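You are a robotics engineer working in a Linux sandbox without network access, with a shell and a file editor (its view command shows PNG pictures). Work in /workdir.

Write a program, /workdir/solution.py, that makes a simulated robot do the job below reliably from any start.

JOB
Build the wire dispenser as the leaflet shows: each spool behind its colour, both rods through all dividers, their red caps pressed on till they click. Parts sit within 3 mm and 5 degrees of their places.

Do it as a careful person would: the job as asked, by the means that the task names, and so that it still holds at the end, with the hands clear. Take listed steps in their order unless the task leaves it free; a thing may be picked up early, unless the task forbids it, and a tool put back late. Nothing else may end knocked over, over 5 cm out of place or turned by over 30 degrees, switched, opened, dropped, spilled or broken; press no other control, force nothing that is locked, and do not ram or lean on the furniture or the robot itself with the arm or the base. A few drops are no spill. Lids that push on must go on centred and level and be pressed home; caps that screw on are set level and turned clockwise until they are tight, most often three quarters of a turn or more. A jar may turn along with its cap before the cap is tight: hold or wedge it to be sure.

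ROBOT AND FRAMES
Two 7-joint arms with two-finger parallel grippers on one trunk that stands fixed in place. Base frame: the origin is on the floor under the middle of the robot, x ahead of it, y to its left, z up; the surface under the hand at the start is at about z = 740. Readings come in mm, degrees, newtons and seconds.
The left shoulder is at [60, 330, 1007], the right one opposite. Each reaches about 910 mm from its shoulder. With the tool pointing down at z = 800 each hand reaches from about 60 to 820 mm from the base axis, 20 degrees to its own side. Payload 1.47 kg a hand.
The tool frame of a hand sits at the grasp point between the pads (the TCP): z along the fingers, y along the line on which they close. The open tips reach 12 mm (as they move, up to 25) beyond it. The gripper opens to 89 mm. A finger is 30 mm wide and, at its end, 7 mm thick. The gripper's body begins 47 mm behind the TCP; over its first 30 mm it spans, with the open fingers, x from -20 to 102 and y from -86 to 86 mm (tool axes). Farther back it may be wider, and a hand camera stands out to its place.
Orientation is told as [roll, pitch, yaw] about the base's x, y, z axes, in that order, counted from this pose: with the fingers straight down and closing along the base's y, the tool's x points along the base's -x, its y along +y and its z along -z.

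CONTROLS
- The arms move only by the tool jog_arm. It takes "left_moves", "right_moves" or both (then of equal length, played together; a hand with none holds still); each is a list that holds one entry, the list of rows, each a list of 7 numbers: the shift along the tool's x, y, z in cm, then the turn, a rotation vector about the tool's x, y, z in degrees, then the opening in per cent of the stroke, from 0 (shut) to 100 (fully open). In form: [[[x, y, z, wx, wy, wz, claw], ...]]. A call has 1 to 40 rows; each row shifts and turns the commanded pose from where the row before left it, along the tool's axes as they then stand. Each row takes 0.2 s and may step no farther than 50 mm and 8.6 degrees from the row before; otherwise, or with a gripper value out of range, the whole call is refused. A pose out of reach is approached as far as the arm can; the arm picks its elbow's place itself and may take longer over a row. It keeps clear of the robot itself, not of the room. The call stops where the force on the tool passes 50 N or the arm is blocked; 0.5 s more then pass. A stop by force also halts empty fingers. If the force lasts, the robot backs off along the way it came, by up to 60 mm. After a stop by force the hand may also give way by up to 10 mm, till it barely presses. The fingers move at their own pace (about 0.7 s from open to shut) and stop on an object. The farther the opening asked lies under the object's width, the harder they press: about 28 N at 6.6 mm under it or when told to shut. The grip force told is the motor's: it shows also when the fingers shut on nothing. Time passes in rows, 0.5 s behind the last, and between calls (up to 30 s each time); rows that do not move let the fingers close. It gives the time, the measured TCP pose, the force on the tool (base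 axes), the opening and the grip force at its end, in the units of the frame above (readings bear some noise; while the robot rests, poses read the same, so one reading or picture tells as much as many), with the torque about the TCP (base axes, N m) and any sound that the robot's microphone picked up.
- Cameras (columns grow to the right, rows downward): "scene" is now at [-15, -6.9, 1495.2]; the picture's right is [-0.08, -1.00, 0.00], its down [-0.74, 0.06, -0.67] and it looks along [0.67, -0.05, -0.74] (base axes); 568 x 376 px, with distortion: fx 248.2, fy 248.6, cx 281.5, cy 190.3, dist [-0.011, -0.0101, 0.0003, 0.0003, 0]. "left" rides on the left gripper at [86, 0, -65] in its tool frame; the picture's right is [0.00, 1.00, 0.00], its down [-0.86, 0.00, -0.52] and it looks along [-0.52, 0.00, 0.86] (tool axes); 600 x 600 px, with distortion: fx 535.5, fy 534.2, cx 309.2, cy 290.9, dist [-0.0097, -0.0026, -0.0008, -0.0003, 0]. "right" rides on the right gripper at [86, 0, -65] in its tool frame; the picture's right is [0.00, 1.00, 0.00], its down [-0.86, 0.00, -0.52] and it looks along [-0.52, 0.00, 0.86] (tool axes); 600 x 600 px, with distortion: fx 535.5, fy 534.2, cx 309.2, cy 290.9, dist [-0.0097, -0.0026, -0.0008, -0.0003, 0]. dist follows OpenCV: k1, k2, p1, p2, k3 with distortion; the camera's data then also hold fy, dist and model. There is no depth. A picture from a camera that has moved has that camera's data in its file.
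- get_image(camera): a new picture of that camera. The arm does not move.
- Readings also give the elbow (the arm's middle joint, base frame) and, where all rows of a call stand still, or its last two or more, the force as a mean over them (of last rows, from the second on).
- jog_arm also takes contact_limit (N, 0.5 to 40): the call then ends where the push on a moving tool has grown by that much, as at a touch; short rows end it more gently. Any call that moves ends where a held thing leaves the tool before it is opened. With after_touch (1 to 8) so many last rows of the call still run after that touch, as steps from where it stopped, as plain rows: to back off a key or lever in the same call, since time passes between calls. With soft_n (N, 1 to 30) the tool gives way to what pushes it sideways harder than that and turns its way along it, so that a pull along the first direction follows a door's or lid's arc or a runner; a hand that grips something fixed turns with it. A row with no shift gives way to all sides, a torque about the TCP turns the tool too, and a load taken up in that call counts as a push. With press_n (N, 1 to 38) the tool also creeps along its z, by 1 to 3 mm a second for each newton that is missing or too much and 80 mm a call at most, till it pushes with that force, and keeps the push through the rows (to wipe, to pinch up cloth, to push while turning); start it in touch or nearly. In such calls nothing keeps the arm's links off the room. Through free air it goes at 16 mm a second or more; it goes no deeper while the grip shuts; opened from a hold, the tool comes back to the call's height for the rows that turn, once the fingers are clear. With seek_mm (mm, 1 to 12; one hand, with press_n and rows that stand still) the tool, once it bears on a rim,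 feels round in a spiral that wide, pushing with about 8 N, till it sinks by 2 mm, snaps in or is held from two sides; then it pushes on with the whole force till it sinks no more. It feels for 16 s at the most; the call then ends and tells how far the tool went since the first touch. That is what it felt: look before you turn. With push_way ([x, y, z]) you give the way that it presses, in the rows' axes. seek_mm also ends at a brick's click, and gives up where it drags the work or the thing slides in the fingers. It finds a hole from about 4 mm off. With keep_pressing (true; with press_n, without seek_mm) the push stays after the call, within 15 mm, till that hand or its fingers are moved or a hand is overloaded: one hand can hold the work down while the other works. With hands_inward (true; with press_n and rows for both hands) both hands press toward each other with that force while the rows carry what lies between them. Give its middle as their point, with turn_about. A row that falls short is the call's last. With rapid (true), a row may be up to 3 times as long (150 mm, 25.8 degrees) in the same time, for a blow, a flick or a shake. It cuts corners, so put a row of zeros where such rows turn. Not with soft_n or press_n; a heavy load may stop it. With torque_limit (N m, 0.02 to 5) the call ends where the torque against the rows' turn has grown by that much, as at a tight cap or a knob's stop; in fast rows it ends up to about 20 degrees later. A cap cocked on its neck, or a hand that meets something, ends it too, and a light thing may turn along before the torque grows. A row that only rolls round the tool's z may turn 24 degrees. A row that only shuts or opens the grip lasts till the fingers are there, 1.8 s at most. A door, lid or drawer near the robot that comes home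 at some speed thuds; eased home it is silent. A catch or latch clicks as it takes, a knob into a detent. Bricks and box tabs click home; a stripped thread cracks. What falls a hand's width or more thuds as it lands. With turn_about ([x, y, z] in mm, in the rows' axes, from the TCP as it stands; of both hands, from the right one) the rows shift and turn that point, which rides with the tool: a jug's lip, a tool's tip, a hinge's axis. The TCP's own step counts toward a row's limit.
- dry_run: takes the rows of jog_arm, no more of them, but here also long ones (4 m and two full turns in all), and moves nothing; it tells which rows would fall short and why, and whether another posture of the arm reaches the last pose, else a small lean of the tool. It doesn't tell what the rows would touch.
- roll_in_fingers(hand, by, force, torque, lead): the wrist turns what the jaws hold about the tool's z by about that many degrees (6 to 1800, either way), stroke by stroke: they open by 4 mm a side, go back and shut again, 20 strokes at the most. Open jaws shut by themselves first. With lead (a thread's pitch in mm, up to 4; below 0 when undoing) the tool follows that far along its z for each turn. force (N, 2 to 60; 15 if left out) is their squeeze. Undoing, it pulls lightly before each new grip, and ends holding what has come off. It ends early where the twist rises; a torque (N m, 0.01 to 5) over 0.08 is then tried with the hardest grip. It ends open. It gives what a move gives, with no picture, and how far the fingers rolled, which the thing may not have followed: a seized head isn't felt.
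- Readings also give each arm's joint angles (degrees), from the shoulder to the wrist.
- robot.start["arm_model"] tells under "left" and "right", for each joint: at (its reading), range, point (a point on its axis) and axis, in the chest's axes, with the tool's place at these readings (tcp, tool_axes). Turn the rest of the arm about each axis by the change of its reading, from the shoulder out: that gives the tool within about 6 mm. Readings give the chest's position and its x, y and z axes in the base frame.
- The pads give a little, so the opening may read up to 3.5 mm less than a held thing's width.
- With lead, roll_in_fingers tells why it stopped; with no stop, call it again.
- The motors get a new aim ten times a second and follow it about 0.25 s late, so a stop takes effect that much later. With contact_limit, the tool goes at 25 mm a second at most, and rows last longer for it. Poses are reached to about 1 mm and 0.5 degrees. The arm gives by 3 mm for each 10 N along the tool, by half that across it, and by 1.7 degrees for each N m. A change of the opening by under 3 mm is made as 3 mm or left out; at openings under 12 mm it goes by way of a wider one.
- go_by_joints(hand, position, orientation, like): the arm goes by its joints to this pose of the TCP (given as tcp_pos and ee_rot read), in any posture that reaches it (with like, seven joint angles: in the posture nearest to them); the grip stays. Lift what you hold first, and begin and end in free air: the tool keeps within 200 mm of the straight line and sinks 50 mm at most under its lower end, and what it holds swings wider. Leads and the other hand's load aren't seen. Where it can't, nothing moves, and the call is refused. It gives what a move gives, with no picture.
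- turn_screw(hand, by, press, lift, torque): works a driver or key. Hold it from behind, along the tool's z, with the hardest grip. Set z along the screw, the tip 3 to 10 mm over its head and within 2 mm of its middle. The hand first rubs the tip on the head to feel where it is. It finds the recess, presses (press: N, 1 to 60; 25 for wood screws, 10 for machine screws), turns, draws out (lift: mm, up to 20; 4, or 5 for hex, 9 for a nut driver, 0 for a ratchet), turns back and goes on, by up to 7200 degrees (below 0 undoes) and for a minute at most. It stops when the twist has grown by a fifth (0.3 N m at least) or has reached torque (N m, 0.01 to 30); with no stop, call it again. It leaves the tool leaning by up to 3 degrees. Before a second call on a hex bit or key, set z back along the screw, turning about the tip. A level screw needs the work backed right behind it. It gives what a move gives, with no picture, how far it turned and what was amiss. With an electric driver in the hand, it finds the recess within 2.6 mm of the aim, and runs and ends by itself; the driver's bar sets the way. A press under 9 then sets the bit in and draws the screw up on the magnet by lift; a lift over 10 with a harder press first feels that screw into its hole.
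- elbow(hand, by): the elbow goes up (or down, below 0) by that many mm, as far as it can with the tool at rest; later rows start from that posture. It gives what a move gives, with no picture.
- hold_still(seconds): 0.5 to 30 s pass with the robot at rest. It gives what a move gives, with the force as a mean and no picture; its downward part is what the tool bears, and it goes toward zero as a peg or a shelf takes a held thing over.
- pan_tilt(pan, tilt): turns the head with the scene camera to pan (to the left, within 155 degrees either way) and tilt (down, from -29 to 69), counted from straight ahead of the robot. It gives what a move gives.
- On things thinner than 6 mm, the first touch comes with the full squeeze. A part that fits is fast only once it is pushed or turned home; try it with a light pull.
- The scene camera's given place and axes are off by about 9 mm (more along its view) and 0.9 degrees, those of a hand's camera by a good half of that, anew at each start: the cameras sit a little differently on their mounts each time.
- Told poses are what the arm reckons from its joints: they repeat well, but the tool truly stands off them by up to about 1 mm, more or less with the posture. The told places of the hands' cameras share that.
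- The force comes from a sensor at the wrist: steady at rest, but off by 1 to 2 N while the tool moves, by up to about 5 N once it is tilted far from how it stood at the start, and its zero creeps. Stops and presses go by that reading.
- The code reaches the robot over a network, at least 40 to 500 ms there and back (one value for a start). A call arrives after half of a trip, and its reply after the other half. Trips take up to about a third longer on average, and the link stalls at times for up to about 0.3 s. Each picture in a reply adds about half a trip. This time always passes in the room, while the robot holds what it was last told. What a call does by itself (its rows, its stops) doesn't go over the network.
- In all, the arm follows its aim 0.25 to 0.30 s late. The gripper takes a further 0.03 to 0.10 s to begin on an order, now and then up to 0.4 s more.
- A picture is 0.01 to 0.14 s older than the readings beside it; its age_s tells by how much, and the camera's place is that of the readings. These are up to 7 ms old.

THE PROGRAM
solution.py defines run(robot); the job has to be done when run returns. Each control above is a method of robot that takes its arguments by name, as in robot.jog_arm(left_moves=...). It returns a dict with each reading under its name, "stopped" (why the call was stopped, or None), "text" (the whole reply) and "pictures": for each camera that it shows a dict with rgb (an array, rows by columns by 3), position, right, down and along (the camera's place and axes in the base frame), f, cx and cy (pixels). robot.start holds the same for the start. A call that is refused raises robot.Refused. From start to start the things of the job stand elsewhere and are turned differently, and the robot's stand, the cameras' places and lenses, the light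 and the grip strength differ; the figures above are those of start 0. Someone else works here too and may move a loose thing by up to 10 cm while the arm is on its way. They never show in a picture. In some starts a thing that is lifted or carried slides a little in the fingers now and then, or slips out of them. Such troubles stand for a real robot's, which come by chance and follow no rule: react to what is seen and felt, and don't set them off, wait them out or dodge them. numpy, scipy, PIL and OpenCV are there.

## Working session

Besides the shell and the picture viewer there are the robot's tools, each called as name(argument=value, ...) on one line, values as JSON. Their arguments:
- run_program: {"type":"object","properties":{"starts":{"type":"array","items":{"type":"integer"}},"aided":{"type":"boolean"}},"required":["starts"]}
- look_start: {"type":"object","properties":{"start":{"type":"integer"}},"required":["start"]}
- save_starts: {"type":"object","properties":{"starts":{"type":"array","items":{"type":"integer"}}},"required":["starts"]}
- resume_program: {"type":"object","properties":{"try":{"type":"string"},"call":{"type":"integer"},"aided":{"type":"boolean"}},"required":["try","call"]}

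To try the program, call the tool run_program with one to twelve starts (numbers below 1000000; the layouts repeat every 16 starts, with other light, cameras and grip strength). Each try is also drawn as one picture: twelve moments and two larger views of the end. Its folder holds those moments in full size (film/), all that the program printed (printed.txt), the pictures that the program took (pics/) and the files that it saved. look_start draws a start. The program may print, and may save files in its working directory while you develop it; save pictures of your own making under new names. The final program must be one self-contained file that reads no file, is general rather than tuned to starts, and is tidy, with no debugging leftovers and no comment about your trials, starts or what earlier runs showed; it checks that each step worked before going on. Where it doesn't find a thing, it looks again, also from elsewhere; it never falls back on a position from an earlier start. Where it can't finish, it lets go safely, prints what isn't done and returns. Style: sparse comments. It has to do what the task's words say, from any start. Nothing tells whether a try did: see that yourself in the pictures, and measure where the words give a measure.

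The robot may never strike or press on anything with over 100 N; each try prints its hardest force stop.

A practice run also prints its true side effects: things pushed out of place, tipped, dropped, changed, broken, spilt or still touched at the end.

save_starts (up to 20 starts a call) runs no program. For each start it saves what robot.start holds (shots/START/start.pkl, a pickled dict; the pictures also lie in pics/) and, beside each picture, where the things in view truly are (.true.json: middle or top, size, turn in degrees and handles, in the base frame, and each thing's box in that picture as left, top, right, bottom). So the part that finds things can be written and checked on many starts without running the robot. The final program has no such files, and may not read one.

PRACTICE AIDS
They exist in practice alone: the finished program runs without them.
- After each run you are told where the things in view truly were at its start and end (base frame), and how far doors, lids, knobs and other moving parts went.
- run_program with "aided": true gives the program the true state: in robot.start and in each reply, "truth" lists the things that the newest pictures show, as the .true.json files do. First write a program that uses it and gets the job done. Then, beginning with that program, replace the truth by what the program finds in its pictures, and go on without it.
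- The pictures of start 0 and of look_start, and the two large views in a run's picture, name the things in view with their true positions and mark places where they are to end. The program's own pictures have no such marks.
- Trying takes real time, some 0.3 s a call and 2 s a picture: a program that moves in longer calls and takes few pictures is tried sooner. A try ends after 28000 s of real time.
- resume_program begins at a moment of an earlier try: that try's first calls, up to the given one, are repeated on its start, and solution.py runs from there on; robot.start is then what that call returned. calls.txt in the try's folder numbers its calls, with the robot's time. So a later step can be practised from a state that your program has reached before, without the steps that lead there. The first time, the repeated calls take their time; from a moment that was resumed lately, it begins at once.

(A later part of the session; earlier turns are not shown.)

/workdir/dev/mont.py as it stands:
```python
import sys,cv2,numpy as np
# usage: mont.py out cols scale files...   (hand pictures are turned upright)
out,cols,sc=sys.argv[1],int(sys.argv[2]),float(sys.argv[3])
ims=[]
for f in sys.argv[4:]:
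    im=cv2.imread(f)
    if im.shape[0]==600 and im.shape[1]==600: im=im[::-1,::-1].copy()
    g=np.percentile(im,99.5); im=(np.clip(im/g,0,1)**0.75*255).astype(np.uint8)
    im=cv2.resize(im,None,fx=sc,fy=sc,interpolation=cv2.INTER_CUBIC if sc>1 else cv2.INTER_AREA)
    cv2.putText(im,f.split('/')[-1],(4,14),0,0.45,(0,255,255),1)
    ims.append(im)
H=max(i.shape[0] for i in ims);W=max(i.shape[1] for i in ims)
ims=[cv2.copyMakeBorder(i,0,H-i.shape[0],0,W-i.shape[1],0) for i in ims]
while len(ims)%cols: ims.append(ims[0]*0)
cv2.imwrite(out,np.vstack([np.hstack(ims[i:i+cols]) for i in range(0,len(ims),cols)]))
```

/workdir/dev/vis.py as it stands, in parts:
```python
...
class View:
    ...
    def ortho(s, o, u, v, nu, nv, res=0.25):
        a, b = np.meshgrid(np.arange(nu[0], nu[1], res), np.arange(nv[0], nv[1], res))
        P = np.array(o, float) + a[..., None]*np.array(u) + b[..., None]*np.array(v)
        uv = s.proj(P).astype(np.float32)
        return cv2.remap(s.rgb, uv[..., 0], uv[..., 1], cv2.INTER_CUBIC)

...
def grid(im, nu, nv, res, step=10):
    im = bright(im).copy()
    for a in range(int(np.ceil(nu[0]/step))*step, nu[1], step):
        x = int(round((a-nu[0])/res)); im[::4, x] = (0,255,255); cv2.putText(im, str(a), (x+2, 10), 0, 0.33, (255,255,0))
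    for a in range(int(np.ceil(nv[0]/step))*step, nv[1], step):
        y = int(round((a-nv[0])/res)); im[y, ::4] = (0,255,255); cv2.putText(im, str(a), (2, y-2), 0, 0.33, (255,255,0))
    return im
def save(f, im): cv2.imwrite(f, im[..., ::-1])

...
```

```bash
cd /workdir; R=$(ls -d runs/*|tail -1); grep -v -E "^(right|left)_|^chest|^head|^time_s" $R/printed.txt | cut -c1-210 | head -60; python3 dev/mont.py pics/m1.png 4 0.7 $(ls $R/pics/*.png | grep -v 000_)
```

```text
left go [698 137 900] -> [698.0, 136.3, 901.9] [0.1, 0.0, 0.0] F [-0.5, 0.1, -0.2] T [-0.01, -0.07, 0.0] op 21.6 0.0 t 3.6 None
    [698.0, 136.3, 901.9] [0.1, 0.0, 0.0] [287.9, 249.1, 1180.9] [21.0, 44.2, -6.9, 64.0, 4.9, 72.1, -165.5] [-0.5, 0.1, -0.2] 3.6
   hold [698.0, 136.3, 901.7] [0.1, 0.0, 0.0] [287.9, 249.1, 1180.9] [21.0, 44.2, -6.9, 64.0, 4.9, 72.1, -165.5] [-0.4, 0.2, 0.0] 4.8
   hold [698.0, 136.3, 901.7] [0.1, 0.0, 0.0] [287.9, 249.1, 1180.9] [21.0, 44.2, -6.9, 64.0, 4.9, 72.1, -165.5] [-0.4, 0.1, 0.0] 6.1
   [0, 0, 0, 0, 0, 0] [698.1, 136.7, 900.4] [0.1, 0.0, 0.0] [288.0, 249.0, 1180.1] [21.0, 44.3, -6.9, 64.2, 4.9, 71.9, -165.5] [0.3, -0.1, -0.4] 7.9
   [0, 0.02, 0, 0, 0, 0] [698.1, 136.7, 900.2] [0.1, 0.0, 0.0] [288.0, 249.0, 1180.1] [21.0, 44.3, -6.9, 64.2, 4.9, 71.9, -165.5] [-0.1, 0.0, 0.0] 8.9
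   [0, 0.02, 0, 0, 0, 0] [698.1, 136.7, 900.2] [0.1, 0.0, 0.0] [288.0, 249.0, 1180.1] [21.0, 44.3, -6.9, 64.2, 4.9, 71.9, -165.5] [-0.1, -0.1, -0.1] 10.0
   [0, 0.02, 0, 0, 0, 0] [698.3, 137.6, 900.1] [0.1, 0.0, 0.0] [287.8, 250.1, 1181.1] [20.9, 44.2, -6.9, 64.3, 4.9, 71.9, -165.6] [-0.2, -0.2, 0.0] 11.0
   [0, 0.02, 0, 0, 0, 0] [698.3, 137.5, 900.2] [0.1, 0.0, 0.0] [288.0, 249.1, 1181.1] [21.0, 44.2, -6.9, 64.3, 4.9, 71.9, -165.6] [-0.2, -0.3, 0.0] 12.1
   [0, -0.02, 0, 0, 0, 0] [698.3, 137.5, 900.1] [0.1, 0.0, 0.0] [288.0, 249.1, 1181.1] [21.0, 44.2, -6.9, 64.3, 4.9, 71.9, -165.6] [-0.2, -0.2, 0.0] 13.1
   [0, -0.02, 0, 0, 0, 0] [698.3, 137.5, 900.2] [0.1, 0.0, 0.0] [288.0, 249.1, 1181.1] [21.0, 44.2, -6.9, 64.3, 4.9, 71.9, -165.6] [-0.2, -0.1, 0.0] 14.1
   [0, -0.02, 0, 0, 0, 0] [698.0, 136.3, 900.1] [0.1, 0.0, 0.0] [288.1, 249.2, 1180.0] [21.0, 44.3, -6.9, 64.2, 4.9, 71.9, -165.5] [0.0, 0.2, 0.0] 15.1
   [0, -0.02, 0, 0, 0, 0] [698.1, 136.7, 900.2] [0.1, 0.0, 0.0] [288.1, 249.2, 1180.0] [21.0, 44.3, -6.9, 64.1, 4.9, 71.9, -165.5] [-0.2, 0.1, 0.2] 16.2
   [0.03, 0, 0, 0, 0, 0.1] [698.1, 136.7, 900.2] [0.1, 0.0, 0.0] [288.1, 249.2, 1180.0] [21.0, 44.3, -6.9, 64.1, 4.9, 71.9, -165.5] [-0.1, 0.2, 0.2] 17.2
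   [0.03, 0, 0, 0, 0, 0.1] [697.1, 136.9, 900.3] [0.1, 0.0, 0.0] [287.0, 249.0, 1182.1] [21.0, 44.0, -6.9, 64.6, 4.9, 71.7, -165.5] [-0.1, 0.4, 0.0] 18.2
   [0.03, 0, 0, 0, 0, 0.1] [697.1, 136.9, 900.3] [0.1, 0.0, 0.0] [287.0, 249.0, 1182.1] [21.0, 44.0, -6.9, 64.6, 4.9, 71.7, -165.5] [-0.2, 0.4, 0.1] 19.3
   [0, 0, 0.5, 0, 0, 0] [697.2, 136.9, 895.1] [0.1, 0.1, 0.0] [287.0, 245.0, 1179.9] [22.5, 44.4, -9.4, 65.1, 6.8, 71.2, -166.4] [-0.2, 0.2, 0.3] 20.3
   [0, 0, 0.5, 0, 0, 0] [697.5, 136.8, 890.1] [0.1, 0.0, 0.0] [287.2, 244.8, 1178.9] [22.5, 44.5, -9.2, 65.6, 6.7, 70.4, -166.4] [0.0, 0.0, 0.3] 21.3
   [0, 0, 0.5, 0, 0, 0] [697.4, 136.8, 884.5] [0.1, 0.1, 0.0] [287.8, 244.9, 1177.9] [22.5, 44.8, -9.1, 66.0, 6.7, 69.8, -166.4] [-0.4, 0.1, 0.4] 22.3
left go [698 137 880] -> [697.5, 136.8, 880.9] [0.1, 0.1, 0.0] F [-0.3, 0.3, 0.2] T [-0.04, -0.04, 0.0] op 21.6 0.1 t 23.4 None
left go [698 137 880] -> [698.7, 136.7, 879.8] [-0.3, -0.4, 0.0] F [-0.2, 0.4, 0.3] T [-0.06, -0.02, 0.01] op 21.6 0.1 t 24.5 None
left go [698 137 880] -> [697.6, 137.5, 879.8] [0.1, 0.1, 0.0] F [-0.2, 0.0, 0.2] T [0.0, -0.03, 0.0] op 21.6 0.0 t 25.5 None
0 above left
left go [698 137 832] -> [698.4, 136.8, 832.6] [0.1, 0.0, 0.0] F [-0.2, -0.1, 0.4] T [0.01, -0.03, 0.0] op 21.6 0.1 t 27.1 None
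left go [698 137 832] -> [697.9, 136.8, 831.7] [0.1, 0.0, 0.0] F [0.2, -0.5, -0.1] T [0.08, 0.03, 0.01] op 21.6 0.1 t 28.2 None
1 around left
left go None -> [697.8, 136.8, 831.4] [0.1, 0.1, 0.0] F [0.0, -0.1, 0.0] T [0.03, -0.02, 0.01] op 8.0 27.6 t 30.0 None
2 gripped left
left go [698 137 870] -> [697.2, 137.4, 870.4] [0.1, 0.1, 0.0] F [-0.3, -0.1, -0.5] T [0.0, -0.03, 0.0] op 8.0 28.5 t 32.0 None
left joints allow a turn about the tool's z of: [10.0, -360.0]
   hold [697.1, 137.3, 870.1] [0.1, 0.1, 0.0] [289.9, 246.1, 1177.0] [21.7, 45.2, -7.8, 67.6, 5.9, 67.7, -166.1] [-0.1, -0.1, -0.4] 33.8
left go [588.   17.5 890. ] -> [587.8, 18.4, 890.6] [0.0, 0.0, -0.2] F [0.0, 0.2, -0.3] T [-0.03, 0.02, 0.0] op 8.0 28.6 t 35.6 None
    [587.8, 18.4, 890.6] [0.0, 0.0, -0.2] [224.0, 219.0, 1229.0] [36.0, 31.7, -7.0, 86.4, 4.2, 62.2, -152.1] [0.0, 0.2, -0.3] 35.6
3 over base left
right go [ 450 -300  950] -> [449.8, -299.8, 950.2] [0.0, -0.3, 0.0] F [0.3, 0.1, 0.0] T [-0.01, 0.06, 0.0] op 88.8 0.1 t 37.6 None
    [449.8, -299.8, 950.2] [0.0, -0.3, 0.0] [98.0, -543.2, 1211.8] [87.3, -49.8, -67.0, 131.0, -46.0, 78.3, -137.8] [0.3, 0.1, 0.0] 37.6
every row is in reach
right go None -> [449.6, -300.3, 949.9] [0.3, 0.0, 89.8] F [0.0, 0.1, -0.3] T [-0.02, -0.01, 0.0] op 88.8 0.0 t 45.9 None
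    [449.6, -300.3, 949.9] [0.3, 0.0, 89.8] [47.1, -378.3, 1300.0] [39.6, -16.5, -33.0, 134.0, -10.2, 60.7, 103.0] [0.0, 0.1, -0.3] 45.9
right go [ 588 -140  860] -> [588.5, -139.7, 859.9] [0.0, -19.9, 90.3] F [0.5, -0.2, 0.4] T [-0.01, 0.05, 0.02] op 88.8 0.1 t 48.0 None
    [588.5, -139.7, 859.9] [0.0, -19.9, 90.3] [202.8, -245.0, 1254.0] [39.5, 24.6, -29.1, 108.0, 40.3, 53.0, 77.1] [0.5, -0.2, 0.4] 48.0
4 held right
left go [588.   17.5 853. ] -> [589.0, 16.9, 855.9] [-0.2, -0.2, -0.3] F [-0.1, -0.1, -0.1] T [0.0, 0.01, 0.0] op 8.0 27.9 t 49.4 None
left go [588.   17.5 853. ] -> [587.4, 17.7, 850.5] [-0.1, 0.1, 0.2] F [-0.2, -0.1, -0.5] T [0.02, -0.01, 0.0] op 8.0 28.5 t 50.5 None
    [587.4, 17.7, 850.5] [-0.1, 0.1, 0.2] [233.1, 214.1, 1220.1] [35.5, 34.3, -6.2, 89.1, 4.3, 56.9, -151.7] [-0.2, -0.1, -0.5] 50.5
5 over base left
6 held right
left go [588.   17.5 832. ] -> [588.3, 17.7, 833.4] [-0.1, 0.1, 0.2] F [0.0, -0.5, 1.0] T [0.01, 0.07, 0.01] op 8.0 27.9 t 54.1 None
left joints allow a turn about the tool's z of: [50.0, -360.0]
7 in left
8 in right
   elbow [588.3, 17.7, 833.4] [-0.1, 0.1, 0.2] [238.1, 211.0, 1213.9] [35.2, 35.8, -5.8, 89.6, 4.3, 54.8, -151.8] [-0.7, -0.2, 2.3] 56.0
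```

View /workdir/pics/m1.png

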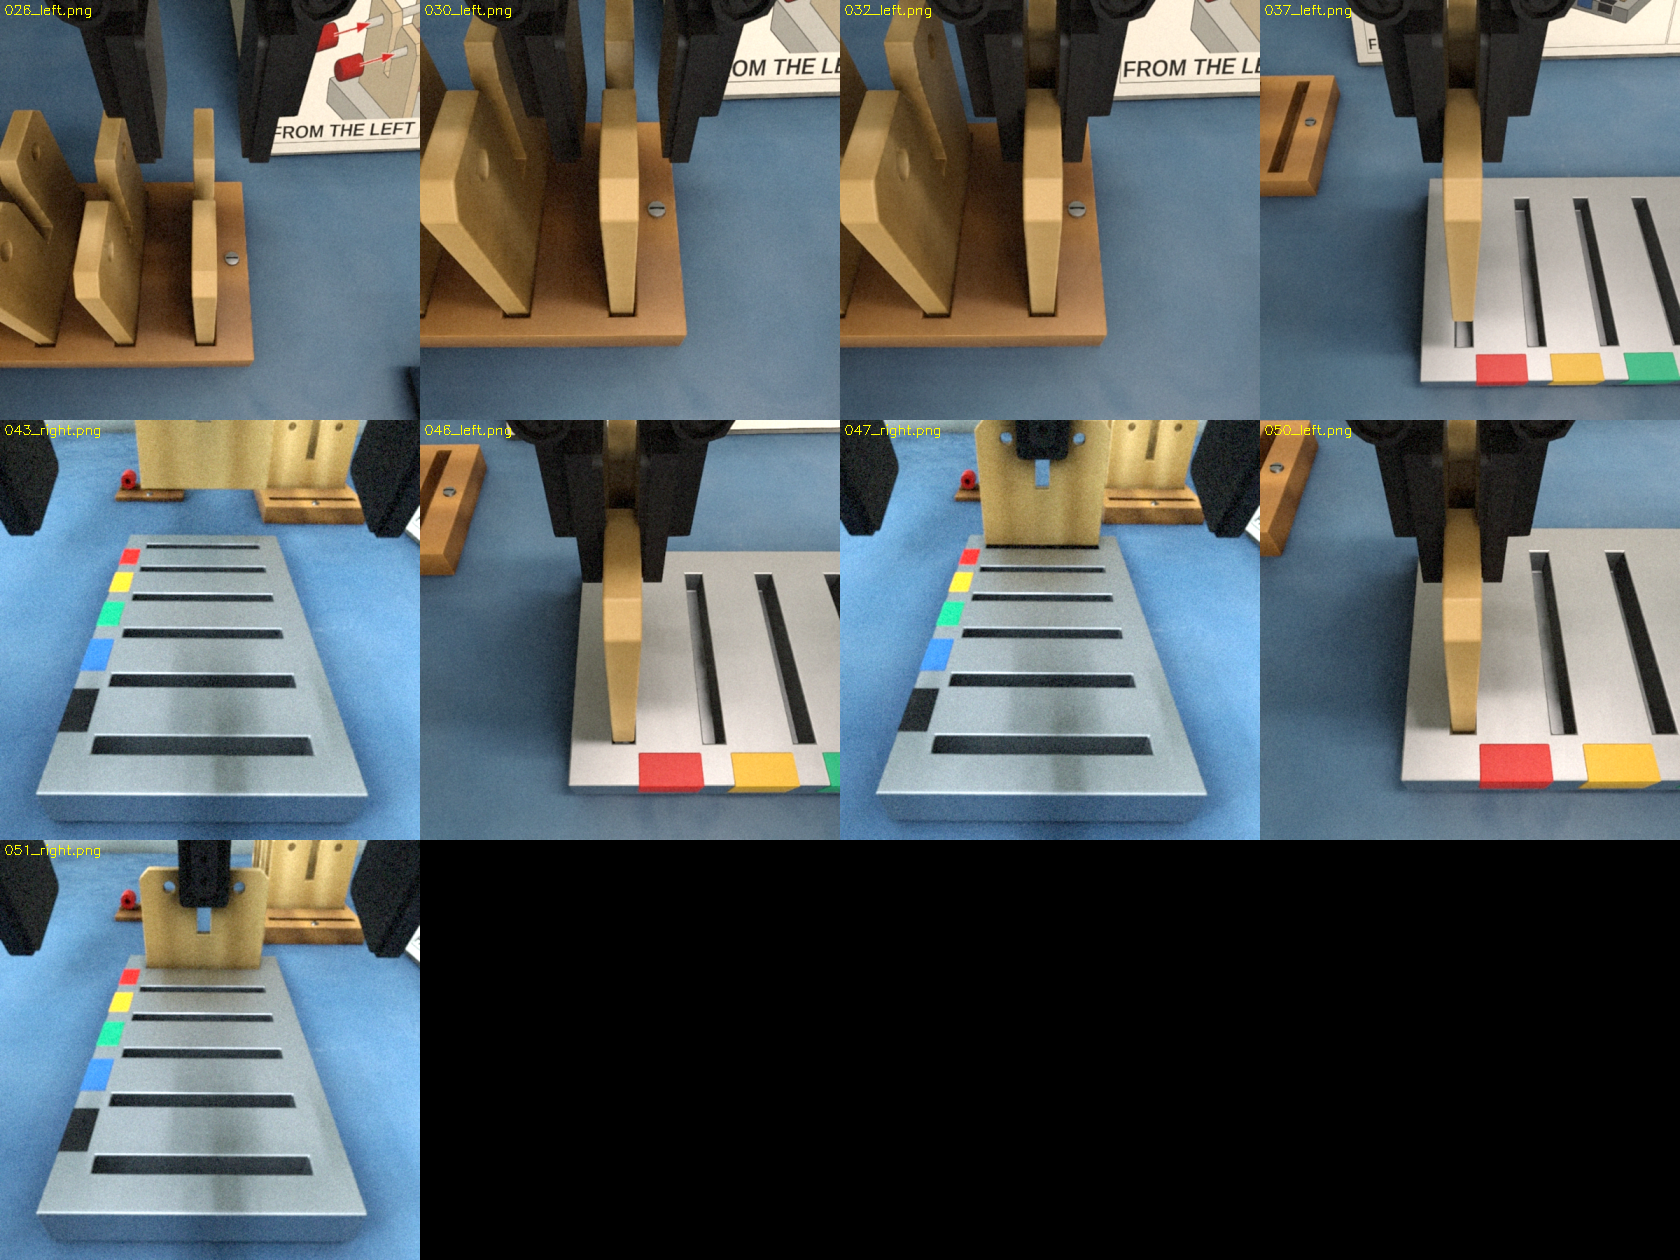

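```bash
cd /workdir; cat > dev/base.py <<'EOF'
import numpy as np
import cv2, pickle
from scipy.spatial.transform import Rotation as Rot

R0 = np.diag([-1.0, 1.0, -1.0])
LOG = open('log.txt', 'w')
def log(*a): print(*a, file=LOG, flush=True)

def rpy(r=0, p=0, y=0):
    return Rot.from_euler('xyz', [r, p, y], degrees=True).as_matrix() @ R0

class Bot:
    def __init__(self, robot):
        self.r = robot
        self.last = robot.start
        self.S = []
        self.claw = {h: (0 if robot.start[h + '_grip_force'] > 10 else min(100, robot.start[h + '_opening'] / 0.888)) for h in ('left', 'right')}
        self.cmd = {h: self.pose(h) for h in ('left', 'right')}

    def pose(self, h):
        return np.array(self.last[h + '_tcp_pos'], float), rpy(*self.last[h + '_ee_rot'])

    def rows(self, h, pts, step=35, astep=8):
        p, R = self.cmd[h]
        out = []
        for q, Q, c in pts:
            q = p if q is None else np.array(q, float)
            Q = R if Q is None else Q
            if c is not None: self.claw[h] = c
            rv = Rot.from_matrix(R.T @ Q).as_rotvec()
            k = max(1, int(np.ceil(np.linalg.norm(q - p) / step)), int(np.ceil(np.degrees(np.linalg.norm(rv)) / astep)))
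            d = (q - p) / k
            dR = Rot.from_rotvec(rv / k).as_matrix()
            for i in range(k):
                out.append([*(R.T @ d / 10), *np.degrees(rv / k), self.claw[h]])
                R = R @ dR
            p = q
        self.cmd[h] = (p, R)
        return [[float(x) for x in r] for r in out]

    def st(self, h, tag=''):
        L = self.last
        log(h[0], tag, '->', L[h + '_tcp_pos'], L[h + '_ee_rot'], 'F', L[h + '_ft_force'], 'T', L[h+'_torque'], 'op', L[h + '_opening'], L[h+'_grip_force'], 't', L['time_s'], (L['stopped'] or '')[:150])

    def go(self, h, p=None, R=None, c=None, step=35, via=(), rest=2, quiet=False, **kw):
        rows = self.rows(h, list(via) + [(p, R, c)], step) + [[0]*6 + [self.claw[h]]]*rest
        for i in range(0, len(rows), 40):
            self.last = self.r.jog_arm(**{h + '_moves': [rows[i:i + 40]]}, **kw)
            if self.last['stopped']:
                self.cmd[h] = self.pose(h)
                break
        if not quiet or self.last['stopped']: self.st(h, '' if p is None else np.round(p, 1))
        return self.last

    def look(self, c, tag=''):
        L = self.r.get_image(camera=c); self.S.append((tag, c, self.last, L['pictures'][c])); log('pic', len(self.S)-1, tag, c)
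        pickle.dump(self.S, open('S.pkl', 'wb'))
    def extra(self):
        log([l for l in self.last['text'].split('\n') if not l.startswith(('left_', 'right_', 'chest', 'head', 'time_s')) and 'joints allow' not in l])
EOF
cat > dev/e4.py <<'EOF'
def run(robot):
    b = Bot(robot)
    b.go('left', [698, 137, 900], rpy(), 25)
    b.go('left', [698, 137, 832], rpy(), 25)
    b.go('left', None, None, 0)
    b.go('left', [698, 137, 870], step=10)
    for dx, dy, yaw in [(0,0,0),(0,.7,0),(0,1.2,0),(0,2,0),(0,-.7,0),(0,-1.2,0),(0,-2,0),(.7,0,0),(1.2,0,0),(2,0,0),(-.7,0,0),(-1.2,0,0),(-2,0,0),(0,0,1),(0,0,2),(0,0,-1),(0,0,0)]:
        log('--', dx, dy, yaw)
        b.go('left', [588+dx, 17.5+dy, 870], rpy(0,0,yaw), quiet=True)
        b.go('left', [588+dx, 17.5+dy, 851], step=6)
        b.go('left', [588+dx, 17.5+dy, 838], step=1.5, contact_limit=6, rest=0)
        if b.last['stopped']: b.extra()
        b.go('left', [588+dx, 17.5+dy, 856], step=5, quiet=True)
    b.go('left', [588, 17.5, 828], step=1.5, contact_limit=8, rest=0)
    b.go('left', b.cmd['left'][0]+[0,0,1.5])
    b.look('left')
    for i in range(6):
        b.go('left', b.cmd['left'][0]+[-1,0,0])
    b.look('left')
EOF
cat dev/base.py dev/e4.py > solution.py
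```

```text
(no output)
```

run_program(starts=[0])

```text
start 0: the program ran to its end; ended at 156 s after 82 calls; force stops 0; side effects: disp divider is still touched; picture: runs/006_start0/film.png
truly, at the start (base frame, mm): plywood divider middle [698.0, 323.0, 787.0], turned -90.0 degrees; plywood divider middle [698.0, 286.0, 787.0], turned -90.0 degrees; plywood divider middle [698.0, 249.0, 787.0], turned -90.0 degrees; plywood divider middle [698.0, 211.0, 787.0], turned -90.0 degrees; plywood divider middle [698.0, 174.0, 787.0], turned -90.0 degrees; plywood divider middle [698.0, 137.0, 787.0], turned -90.0 degrees; red spool middle [699.0, -410.0, 771.0], turned 180.0 degrees; yellow spool middle [699.0, -260.0, 771.0], turned -180.0 degrees; green spool middle [699.0, -460.0, 771.0], turned -180.0 degrees; blue spool middle [699.0, -310.0, 771.0], turned -180.0 degrees; black spool middle [699.0, -360.0, 771.0], turned 180.0 degrees; locking rod middle [497.0, -355.0, 761.0], turned 0.0 degrees; locking rod middle [539.0, -355.0, 761.0], turned -180.0 degrees; rod cap middle [503.0, 200.0, 758.0], turned -173.0 degrees; rod cap middle [547.0, 200.0, 758.0], turned -173.0 degrees; dispenser base middle [588.0, -70.0, 751.0], turned -90.0 degrees
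truly, at the end (base frame, mm): plywood divider middle [698.0, 323.0, 787.0], turned -90.0 degrees; plywood divider middle [698.0, 286.0, 787.0], turned -90.0 degrees; plywood divider middle [698.0, 249.0, 787.0], turned -90.0 degrees; plywood divider middle [698.0, 211.0, 787.0], turned -90.0 degrees; plywood divider middle [698.0, 174.0, 787.0], turned -90.0 degrees; plywood divider middle [586.0, 18.0, 791.0], turned -90.0 degrees; red spool middle [699.0, -410.0, 771.0], turned 180.0 degrees; yellow spool middle [699.0, -260.0, 771.0], turned -180.0 degrees; green spool middle [699.0, -460.0, 771.0], turned -180.0 degrees; blue spool middle [699.0, -310.0, 771.0], turned -180.0 degrees; black spool middle [699.0, -360.0, 771.0], turned 180.0 degrees; locking rod middle [497.0, -355.0, 761.0], turned 0.0 degrees; locking rod middle [539.0, -355.0, 761.0], turned -180.0 degrees; rod cap middle [503.0, 200.0, 758.0], turned -173.0 degrees; dispenser base middle [587.0, -70.0, 751.0], turned -90.0 degrees; dispenser leaflet middle [885.0, -102.0, 873.0], turned -88.0 degrees
```

```bash
cd /workdir; R=$(ls -d runs/*|tail -1); cut -c1-260 $R/log.txt | sed -e 's/op 8.0 2[0-9.]* t [0-9.]*//' -e 's/^l \[[^]]*\] -> //' | awk 'length($0)>0' | grep -v "^\['" ; grep "^\['" $R/log.txt | head -2
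```

```text
[697.5, 137.2, 899.4] [0.1, 0.0, 0.0] F [-0.4, 0.3, 0.2] T [-0.04, -0.05, 0.0] op 21.6 0.1 t 3.4 
[697.1, 136.9, 831.7] [0.1, 0.0, 0.0] F [0.0, 0.2, 0.2] T [-0.04, 0.01, -0.01] op 21.6 0.1 t 5.0 
l  -> [697.1, 136.9, 831.9] [0.1, 0.0, 0.0] F [-0.2, 0.3, 0.4] T [-0.06, -0.04, 0.0]  
[697.4, 136.9, 869.5] [0.1, 0.0, 0.0] F [-0.2, 0.2, -0.3] T [-0.03, -0.03, 0.0]  
-- 0 0 0
[587.4, 17.6, 850.5] [0.1, 0.0, 0.0] F [-0.5, 0.1, 0.1] T [-0.02, -0.08, -0.01]  
[587.9, 17.4, 837.8] [0.1, 0.0, 0.0] F [0.0, 0.1, -0.1] T [-0.01, -0.01, 0.0]  
-- 0 0.7 0
[587.5, 18.2, 850.6] [0.1, 0.0, 0.0] F [0.3, -0.3, -0.1] T [0.05, 0.05, 0.0]  
[587.4, 17.9, 837.6] [0.0, 0.1, 0.0] F [-0.3, -0.7, -0.2] T [-0.11, -0.06, 0.04]  
-- 0 1.2 0
[587.6, 18.9, 850.3] [0.1, 0.0, 0.0] F [-0.2, 0.2, -0.3] T [-0.04, -0.03, 0.0]  
[587.7, 18.1, 838.2] [0.0, 0.0, 0.0] F [-0.2, -0.5, -0.3] T [-0.14, -0.01, 0.01]  
-- 0 2 0
[587.2, 19.3, 850.9] [0.1, 0.0, 0.0] F [0.0, 0.2, -0.4] T [-0.03, 0.0, 0.0]  
[587.0, 18.8, 838.7] [-0.2, 0.0, 0.0] F [-0.1, -2.1, 0.5] T [-0.26, -0.01, 0.03]  
-- 0 -0.7 0
[587.6, 16.7, 851.0] [0.1, 0.0, 0.0] F [0.0, -0.1, -0.4] T [0.03, 0.0, -0.01]  
[587.7, 17.6, 845.5] [0.1, 0.1, 0.0] F [0.0, 0.2, -0.3] T [-0.03, 0.01, 0.0]  stopped in row 8 (left hand): the force on the tool changed by as much as was asked; the commanded pose now lies on the row's line, as far 
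["stopped in row 8 (left hand): the force on the tool changed by as much as was asked; the commanded pose now lies on the row's line, as far along as the tool got"]
-- 0 -1.2 0
[587.8, 15.5, 851.2] [0.1, 0.0, 0.0] F [0.1, 0.0, -0.6] T [0.01, 0.03, 0.0]  
[588.5, 16.5, 846.6] [0.2, 0.0, 0.0] F [0.2, 0.4, -0.1] T [0.06, -0.02, 0.01]  stopped in row 8 (left hand): the force on the tool changed by as much as was asked; the commanded pose now lies on the row's line, as far
["stopped in row 8 (left hand): the force on the tool changed by as much as was asked; the commanded pose now lies on the row's line, as far along as the tool got"]
-- 0 -2 0
[587.1, 14.4, 850.7] [-0.3, 0.1, 0.0] F [0.0, 0.0, -0.5] T [0.02, 0.01, 0.0]  
[587.9, 14.1, 847.8] [-0.3, 0.0, 0.0] F [0.0, 0.0, 0.3] T [-0.02, -0.03, 0.0]  stopped in row 7 (left hand): the force on the tool changed by as much as was asked; the commanded pose now lies on the row's line, as far
["stopped in row 7 (left hand): the force on the tool changed by as much as was asked; the commanded pose now lies on the row's line, as far along as the tool got"]
-- 0.7 0 0
[588.8, 18.1, 851.0] [0.2, 0.0, 0.0] F [0.0, 0.1, -0.6] T [-0.02, 0.01, 0.0]  
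[587.8, 17.5, 845.9] [0.2, 0.0, 0.0] F [0.0, 0.1, -0.4] T [0.0, 0.02, 0.0]  stopped in row 8 (left hand): the force on the tool changed by as much as was asked; the commanded pose now lies on the row's line, as far al
["stopped in row 8 (left hand): the force on the tool changed by as much as was asked; the commanded pose now lies on the row's line, as far along as the tool got"]
-- 1.2 0 0
[589.7, 18.0, 851.5] [-0.3, 0.0, 0.0] F [0.1, 0.0, -0.2] T [0.0, 0.02, 0.0]  
[590.1, 17.2, 847.6] [-0.3, -0.5, 0.1] F [0.1, 0.3, 0.0] T [-0.06, 0.0, 0.0]  stopped in row 7 (left hand): the force on the tool changed by as much as was asked; the commanded pose now lies on the row's line, as far 
["stopped in row 7 (left hand): the force on the tool changed by as much as was asked; the commanded pose now lies on the row's line, as far along as the tool got"]
-- 2 0 0
[589.8, 17.7, 851.4] [0.3, 0.5, 0.1] F [0.5, -0.1, -0.6] T [0.02, 0.08, 0.0]  
[589.3, 17.6, 847.3] [0.3, 0.6, 0.1] F [0.1, 0.5, 0.0] T [-0.08, 0.07, 0.0]  stopped in row 6 (left hand): the force on the tool changed by as much as was asked; the commanded pose now lies on the row's line, as far a
["stopped in row 6 (left hand): the force on the tool changed by as much as was asked; the commanded pose now lies on the row's line, as far along as the tool got"]
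-- -0.7 0 0
[587.5, 17.9, 851.4] [-0.2, -0.3, -0.4] F [0.0, -0.2, -0.7] T [0.04, 0.01, 0.0]  
[587.5, 17.6, 845.7] [-0.1, -0.4, -0.3] F [0.0, 0.2, -0.4] T [0.02, 0.01, 0.0]  stopped in row 8 (left hand): the force on the tool changed by as much as was asked; the commanded pose now lies on the row's line, as fa
["stopped in row 8 (left hand): the force on the tool changed by as much as was asked; the commanded pose now lies on the row's line, as far along as the tool got"]
-- -1.2 0 0
[587.2, 18.0, 850.8] [-0.1, 0.2, 0.1] F [-0.1, 0.1, -0.2] T [-0.01, 0.0, 0.0]  
[587.1, 18.1, 838.0] [-0.1, 0.2, 0.1] F [-0.2, 0.4, 0.0] T [-0.07, -0.02, 0.01]  
-- -2 0 0
[586.2, 18.2, 851.4] [-0.1, 0.2, 0.1] F [0.1, 0.3, -0.5] T [-0.04, 0.03, 0.0]  
[586.6, 18.1, 838.8] [-0.2, -0.1, 0.1] F [2.1, -0.3, 0.5] T [-0.04, -0.16, -0.01]  
-- 0 0 1
[588.4, 18.0, 851.2] [-0.1, 0.2, 1.1] F [0.1, 0.3, -0.3] T [-0.04, 0.01, 0.0]  
[588.2, 18.0, 846.6] [-0.1, 0.1, 1.1] F [0.1, 0.2, 0.1] T [-0.05, -0.02, -0.02]  stopped in row 8 (left hand): the force on the tool changed by as much as was asked; the commanded pose now lies on the row's line, as 
["stopped in row 8 (left hand): the force on the tool changed by as much as was asked; the commanded pose now lies on the row's line, as far along as the tool got"]
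-- 0 0 2
[588.3, 17.8, 851.2] [-0.2, 0.1, 2.2] F [-0.2, -0.1, -0.3] T [0.01, -0.03, 0.01]  
[588.6, 17.5, 846.9] [-0.1, 0.1, 2.1] F [-0.2, 0.5, 0.0] T [0.01, 0.02, -0.04]  stopped in row 7 (left hand): the force on the tool changed by as much as was asked; the commanded pose now lies on the row's line, as f
["stopped in row 7 (left hand): the force on the tool changed by as much as was asked; the commanded pose now lies on the row's line, as far along as the tool got"]
-- 0 0 -1
[587.7, 17.6, 850.7] [0.4, 0.1, -1.0] F [-0.1, -0.1, -0.2] T [0.02, -0.02, 0.01]  
[588.1, 17.0, 846.5] [0.3, 0.1, -0.9] F [-0.3, -0.1, 0.7] T [-0.01, -0.03, 0.07]  stopped in row 8 (left hand): the force on the tool changed by as much as was asked; the commanded pose now lies on the row's line, as
["stopped in row 8 (left hand): the force on the tool changed by as much as was asked; the commanded pose now lies on the row's line, as far along as the tool got"]
-- 0 0 0
[587.6, 18.2, 850.7] [-0.1, 0.1, 0.0] F [-0.2, 0.2, -0.7] T [-0.03, -0.02, 0.01]  
[587.7, 17.7, 838.4] [-0.1, 0.1, 0.0] F [0.1, 0.1, -0.2] T [-0.02, 0.02, 0.0]  
[587.7, 17.7, 833.9] [-0.1, 0.0, 0.0] F [0.1, 0.0, 0.6] T [-0.04, -0.01, 0.0]  stopped in row 19 (left hand): the force on the tool changed by as much as was asked; the commanded pose now lies on the row's line, as f
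[587.5, 17.8, 835.4] [-0.1, 0.1, 0.0] F [-0.3, 0.3, -0.2] T [-0.04, -0.03, 0.01]  
pic 0  left
[586.7, 18.0, 835.3] [-0.1, 0.0, 0.0] F [0.3, 0.0, -0.2] T [-0.03, -0.08, 0.01]  
[586.4, 18.0, 835.4] [-0.1, -0.2, 0.0] F [2.2, -0.4, -0.1] T [0.01, -0.14, 0.03]  
[585.9, 18.1, 835.6] [-0.2, -0.5, 0.0] F [4.0, -0.6, -0.4] T [-0.05, -0.32, 0.02]  
[585.7, 18.2, 835.8] [-0.2, -0.6, 0.0] F [4.6, -0.7, -0.7] T [-0.08, -0.36, 0.02]  
[584.5, 17.9, 836.2] [-0.1, -0.6, 0.1] F [4.7, 0.0, -0.3] T [-0.01, -0.34, 0.03]  
[584.2, 18.0, 836.1] [-0.2, -0.7, 0.2] F [4.9, -0.5, 0.1] T [-0.08, -0.37, 0.07]  
pic 1  left
```

```bash
cd /workdir; cat > dev/t4.py <<'EOF'
from vis import *
np.set_printoptions(precision=0, suppress=True)
ims=[]
for s in range(16):
    d=pickle.load(open(f'../shots/{s}/start.pkl','rb'))
    for c in ('left','right'):
        ims.append(cv2.resize(d['pictures'][c]['rgb'][::-1,::-1],(170,170),interpolation=cv2.INTER_AREA))
top=np.vstack([np.hstack(ims[i*8:i*8+8]) for i in range(4)])
d=pickle.load(open('../shots/11/start.pkl','rb')); v=View(d['pictures']['scene'])
nu,nv=(-800,900),(-1150,-200)
o=grid(v.ortho([0,0,740],[0,-1,0],[-1,0,0],nu,nv,2.0),nu,nv,2.0,100)
o=cv2.copyMakeBorder(o,0,0,0,top.shape[1]-o.shape[1],0)
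save('../pics/m1.png',np.vstack([top,o]))
EOF
cd dev; python3 t4.py
```

```text
(no output)
```

View /workdir/pics/m1.png

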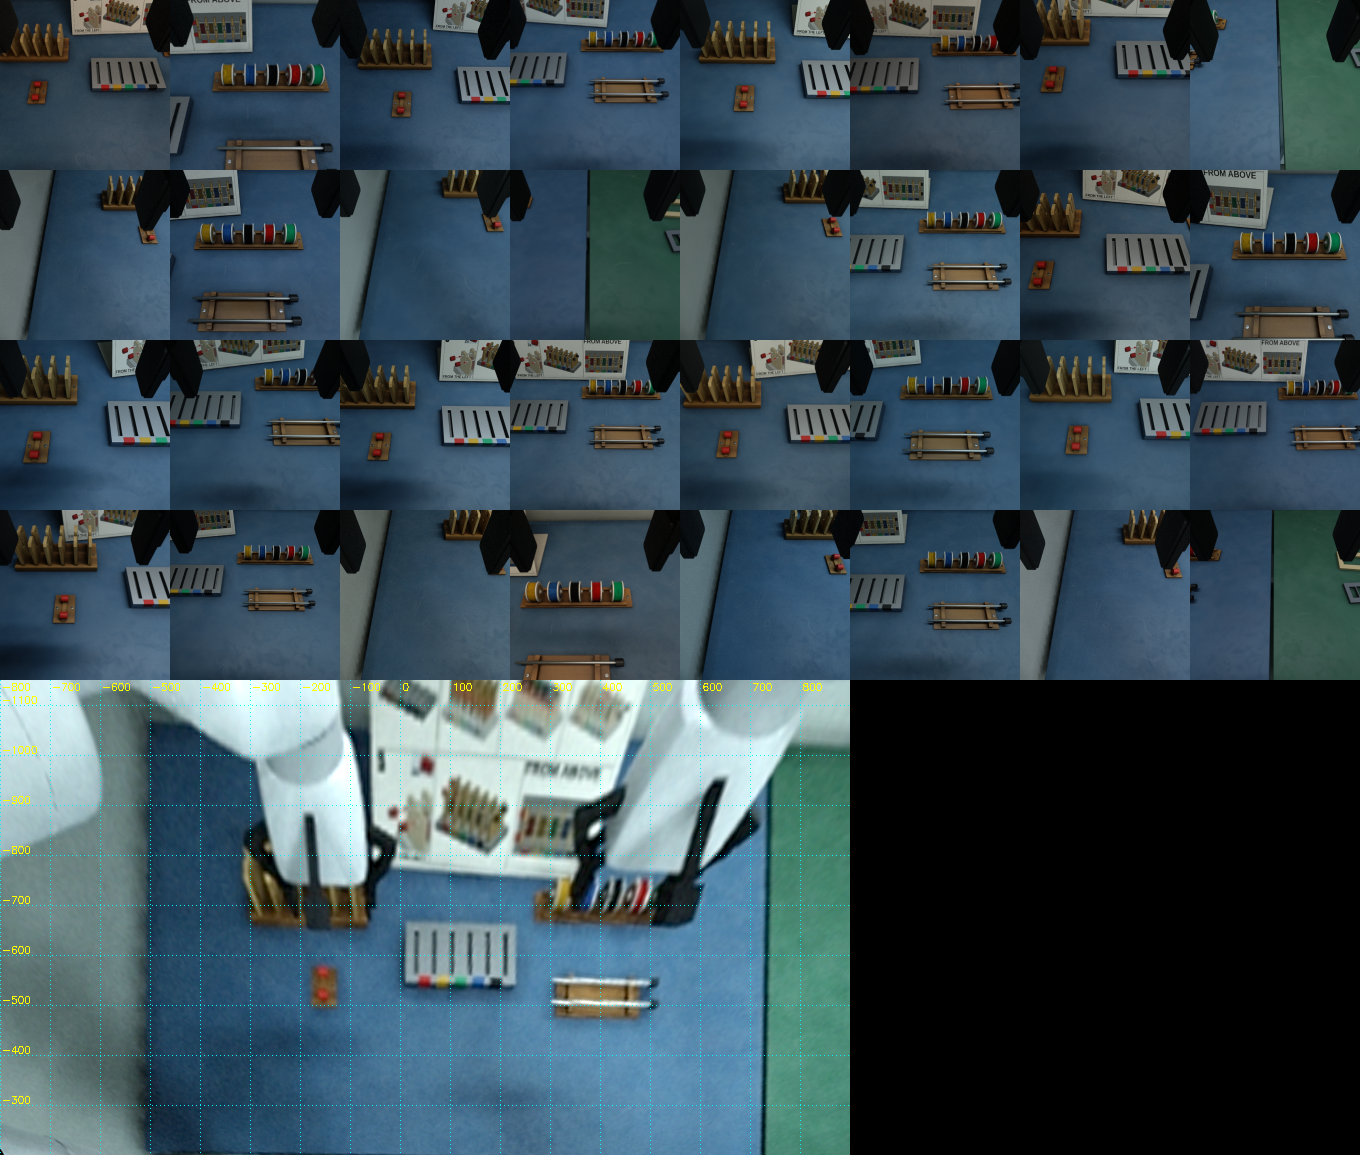

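```bash
cd /workdir; cat > dev/t5.py <<'EOF'
from vis import *
K={0:(588,-70),1:(588,-70),2:(588,-70),3:(638,-20),4:(588,30),5:(588,30),6:(588,30),7:(588,-20),8:(588,-70),9:(588,-70),10:(588,-70),11:(588,-120),12:(588,-120),13:(588,30),14:(588,30),15:(588,30)}
ims=[]
for s in range(16):
    d=pickle.load(open(f'../shots/{s}/start.pkl','rb')); v=View(d['pictures']['scene'])
    nu,nv=(-400,400),(-330,80)
    ims.append(grid(v.ortho([*K[s],742],[0,-1,0],[-1,0,0],nu,nv,2.2),nu,nv,2.2,100))
save('../pics/m1.png',np.vstack([np.hstack(ims[i*4:i*4+4]) for i in range(4)]))
EOF
cd dev; python3 t5.py
```

```text
(no output)
```

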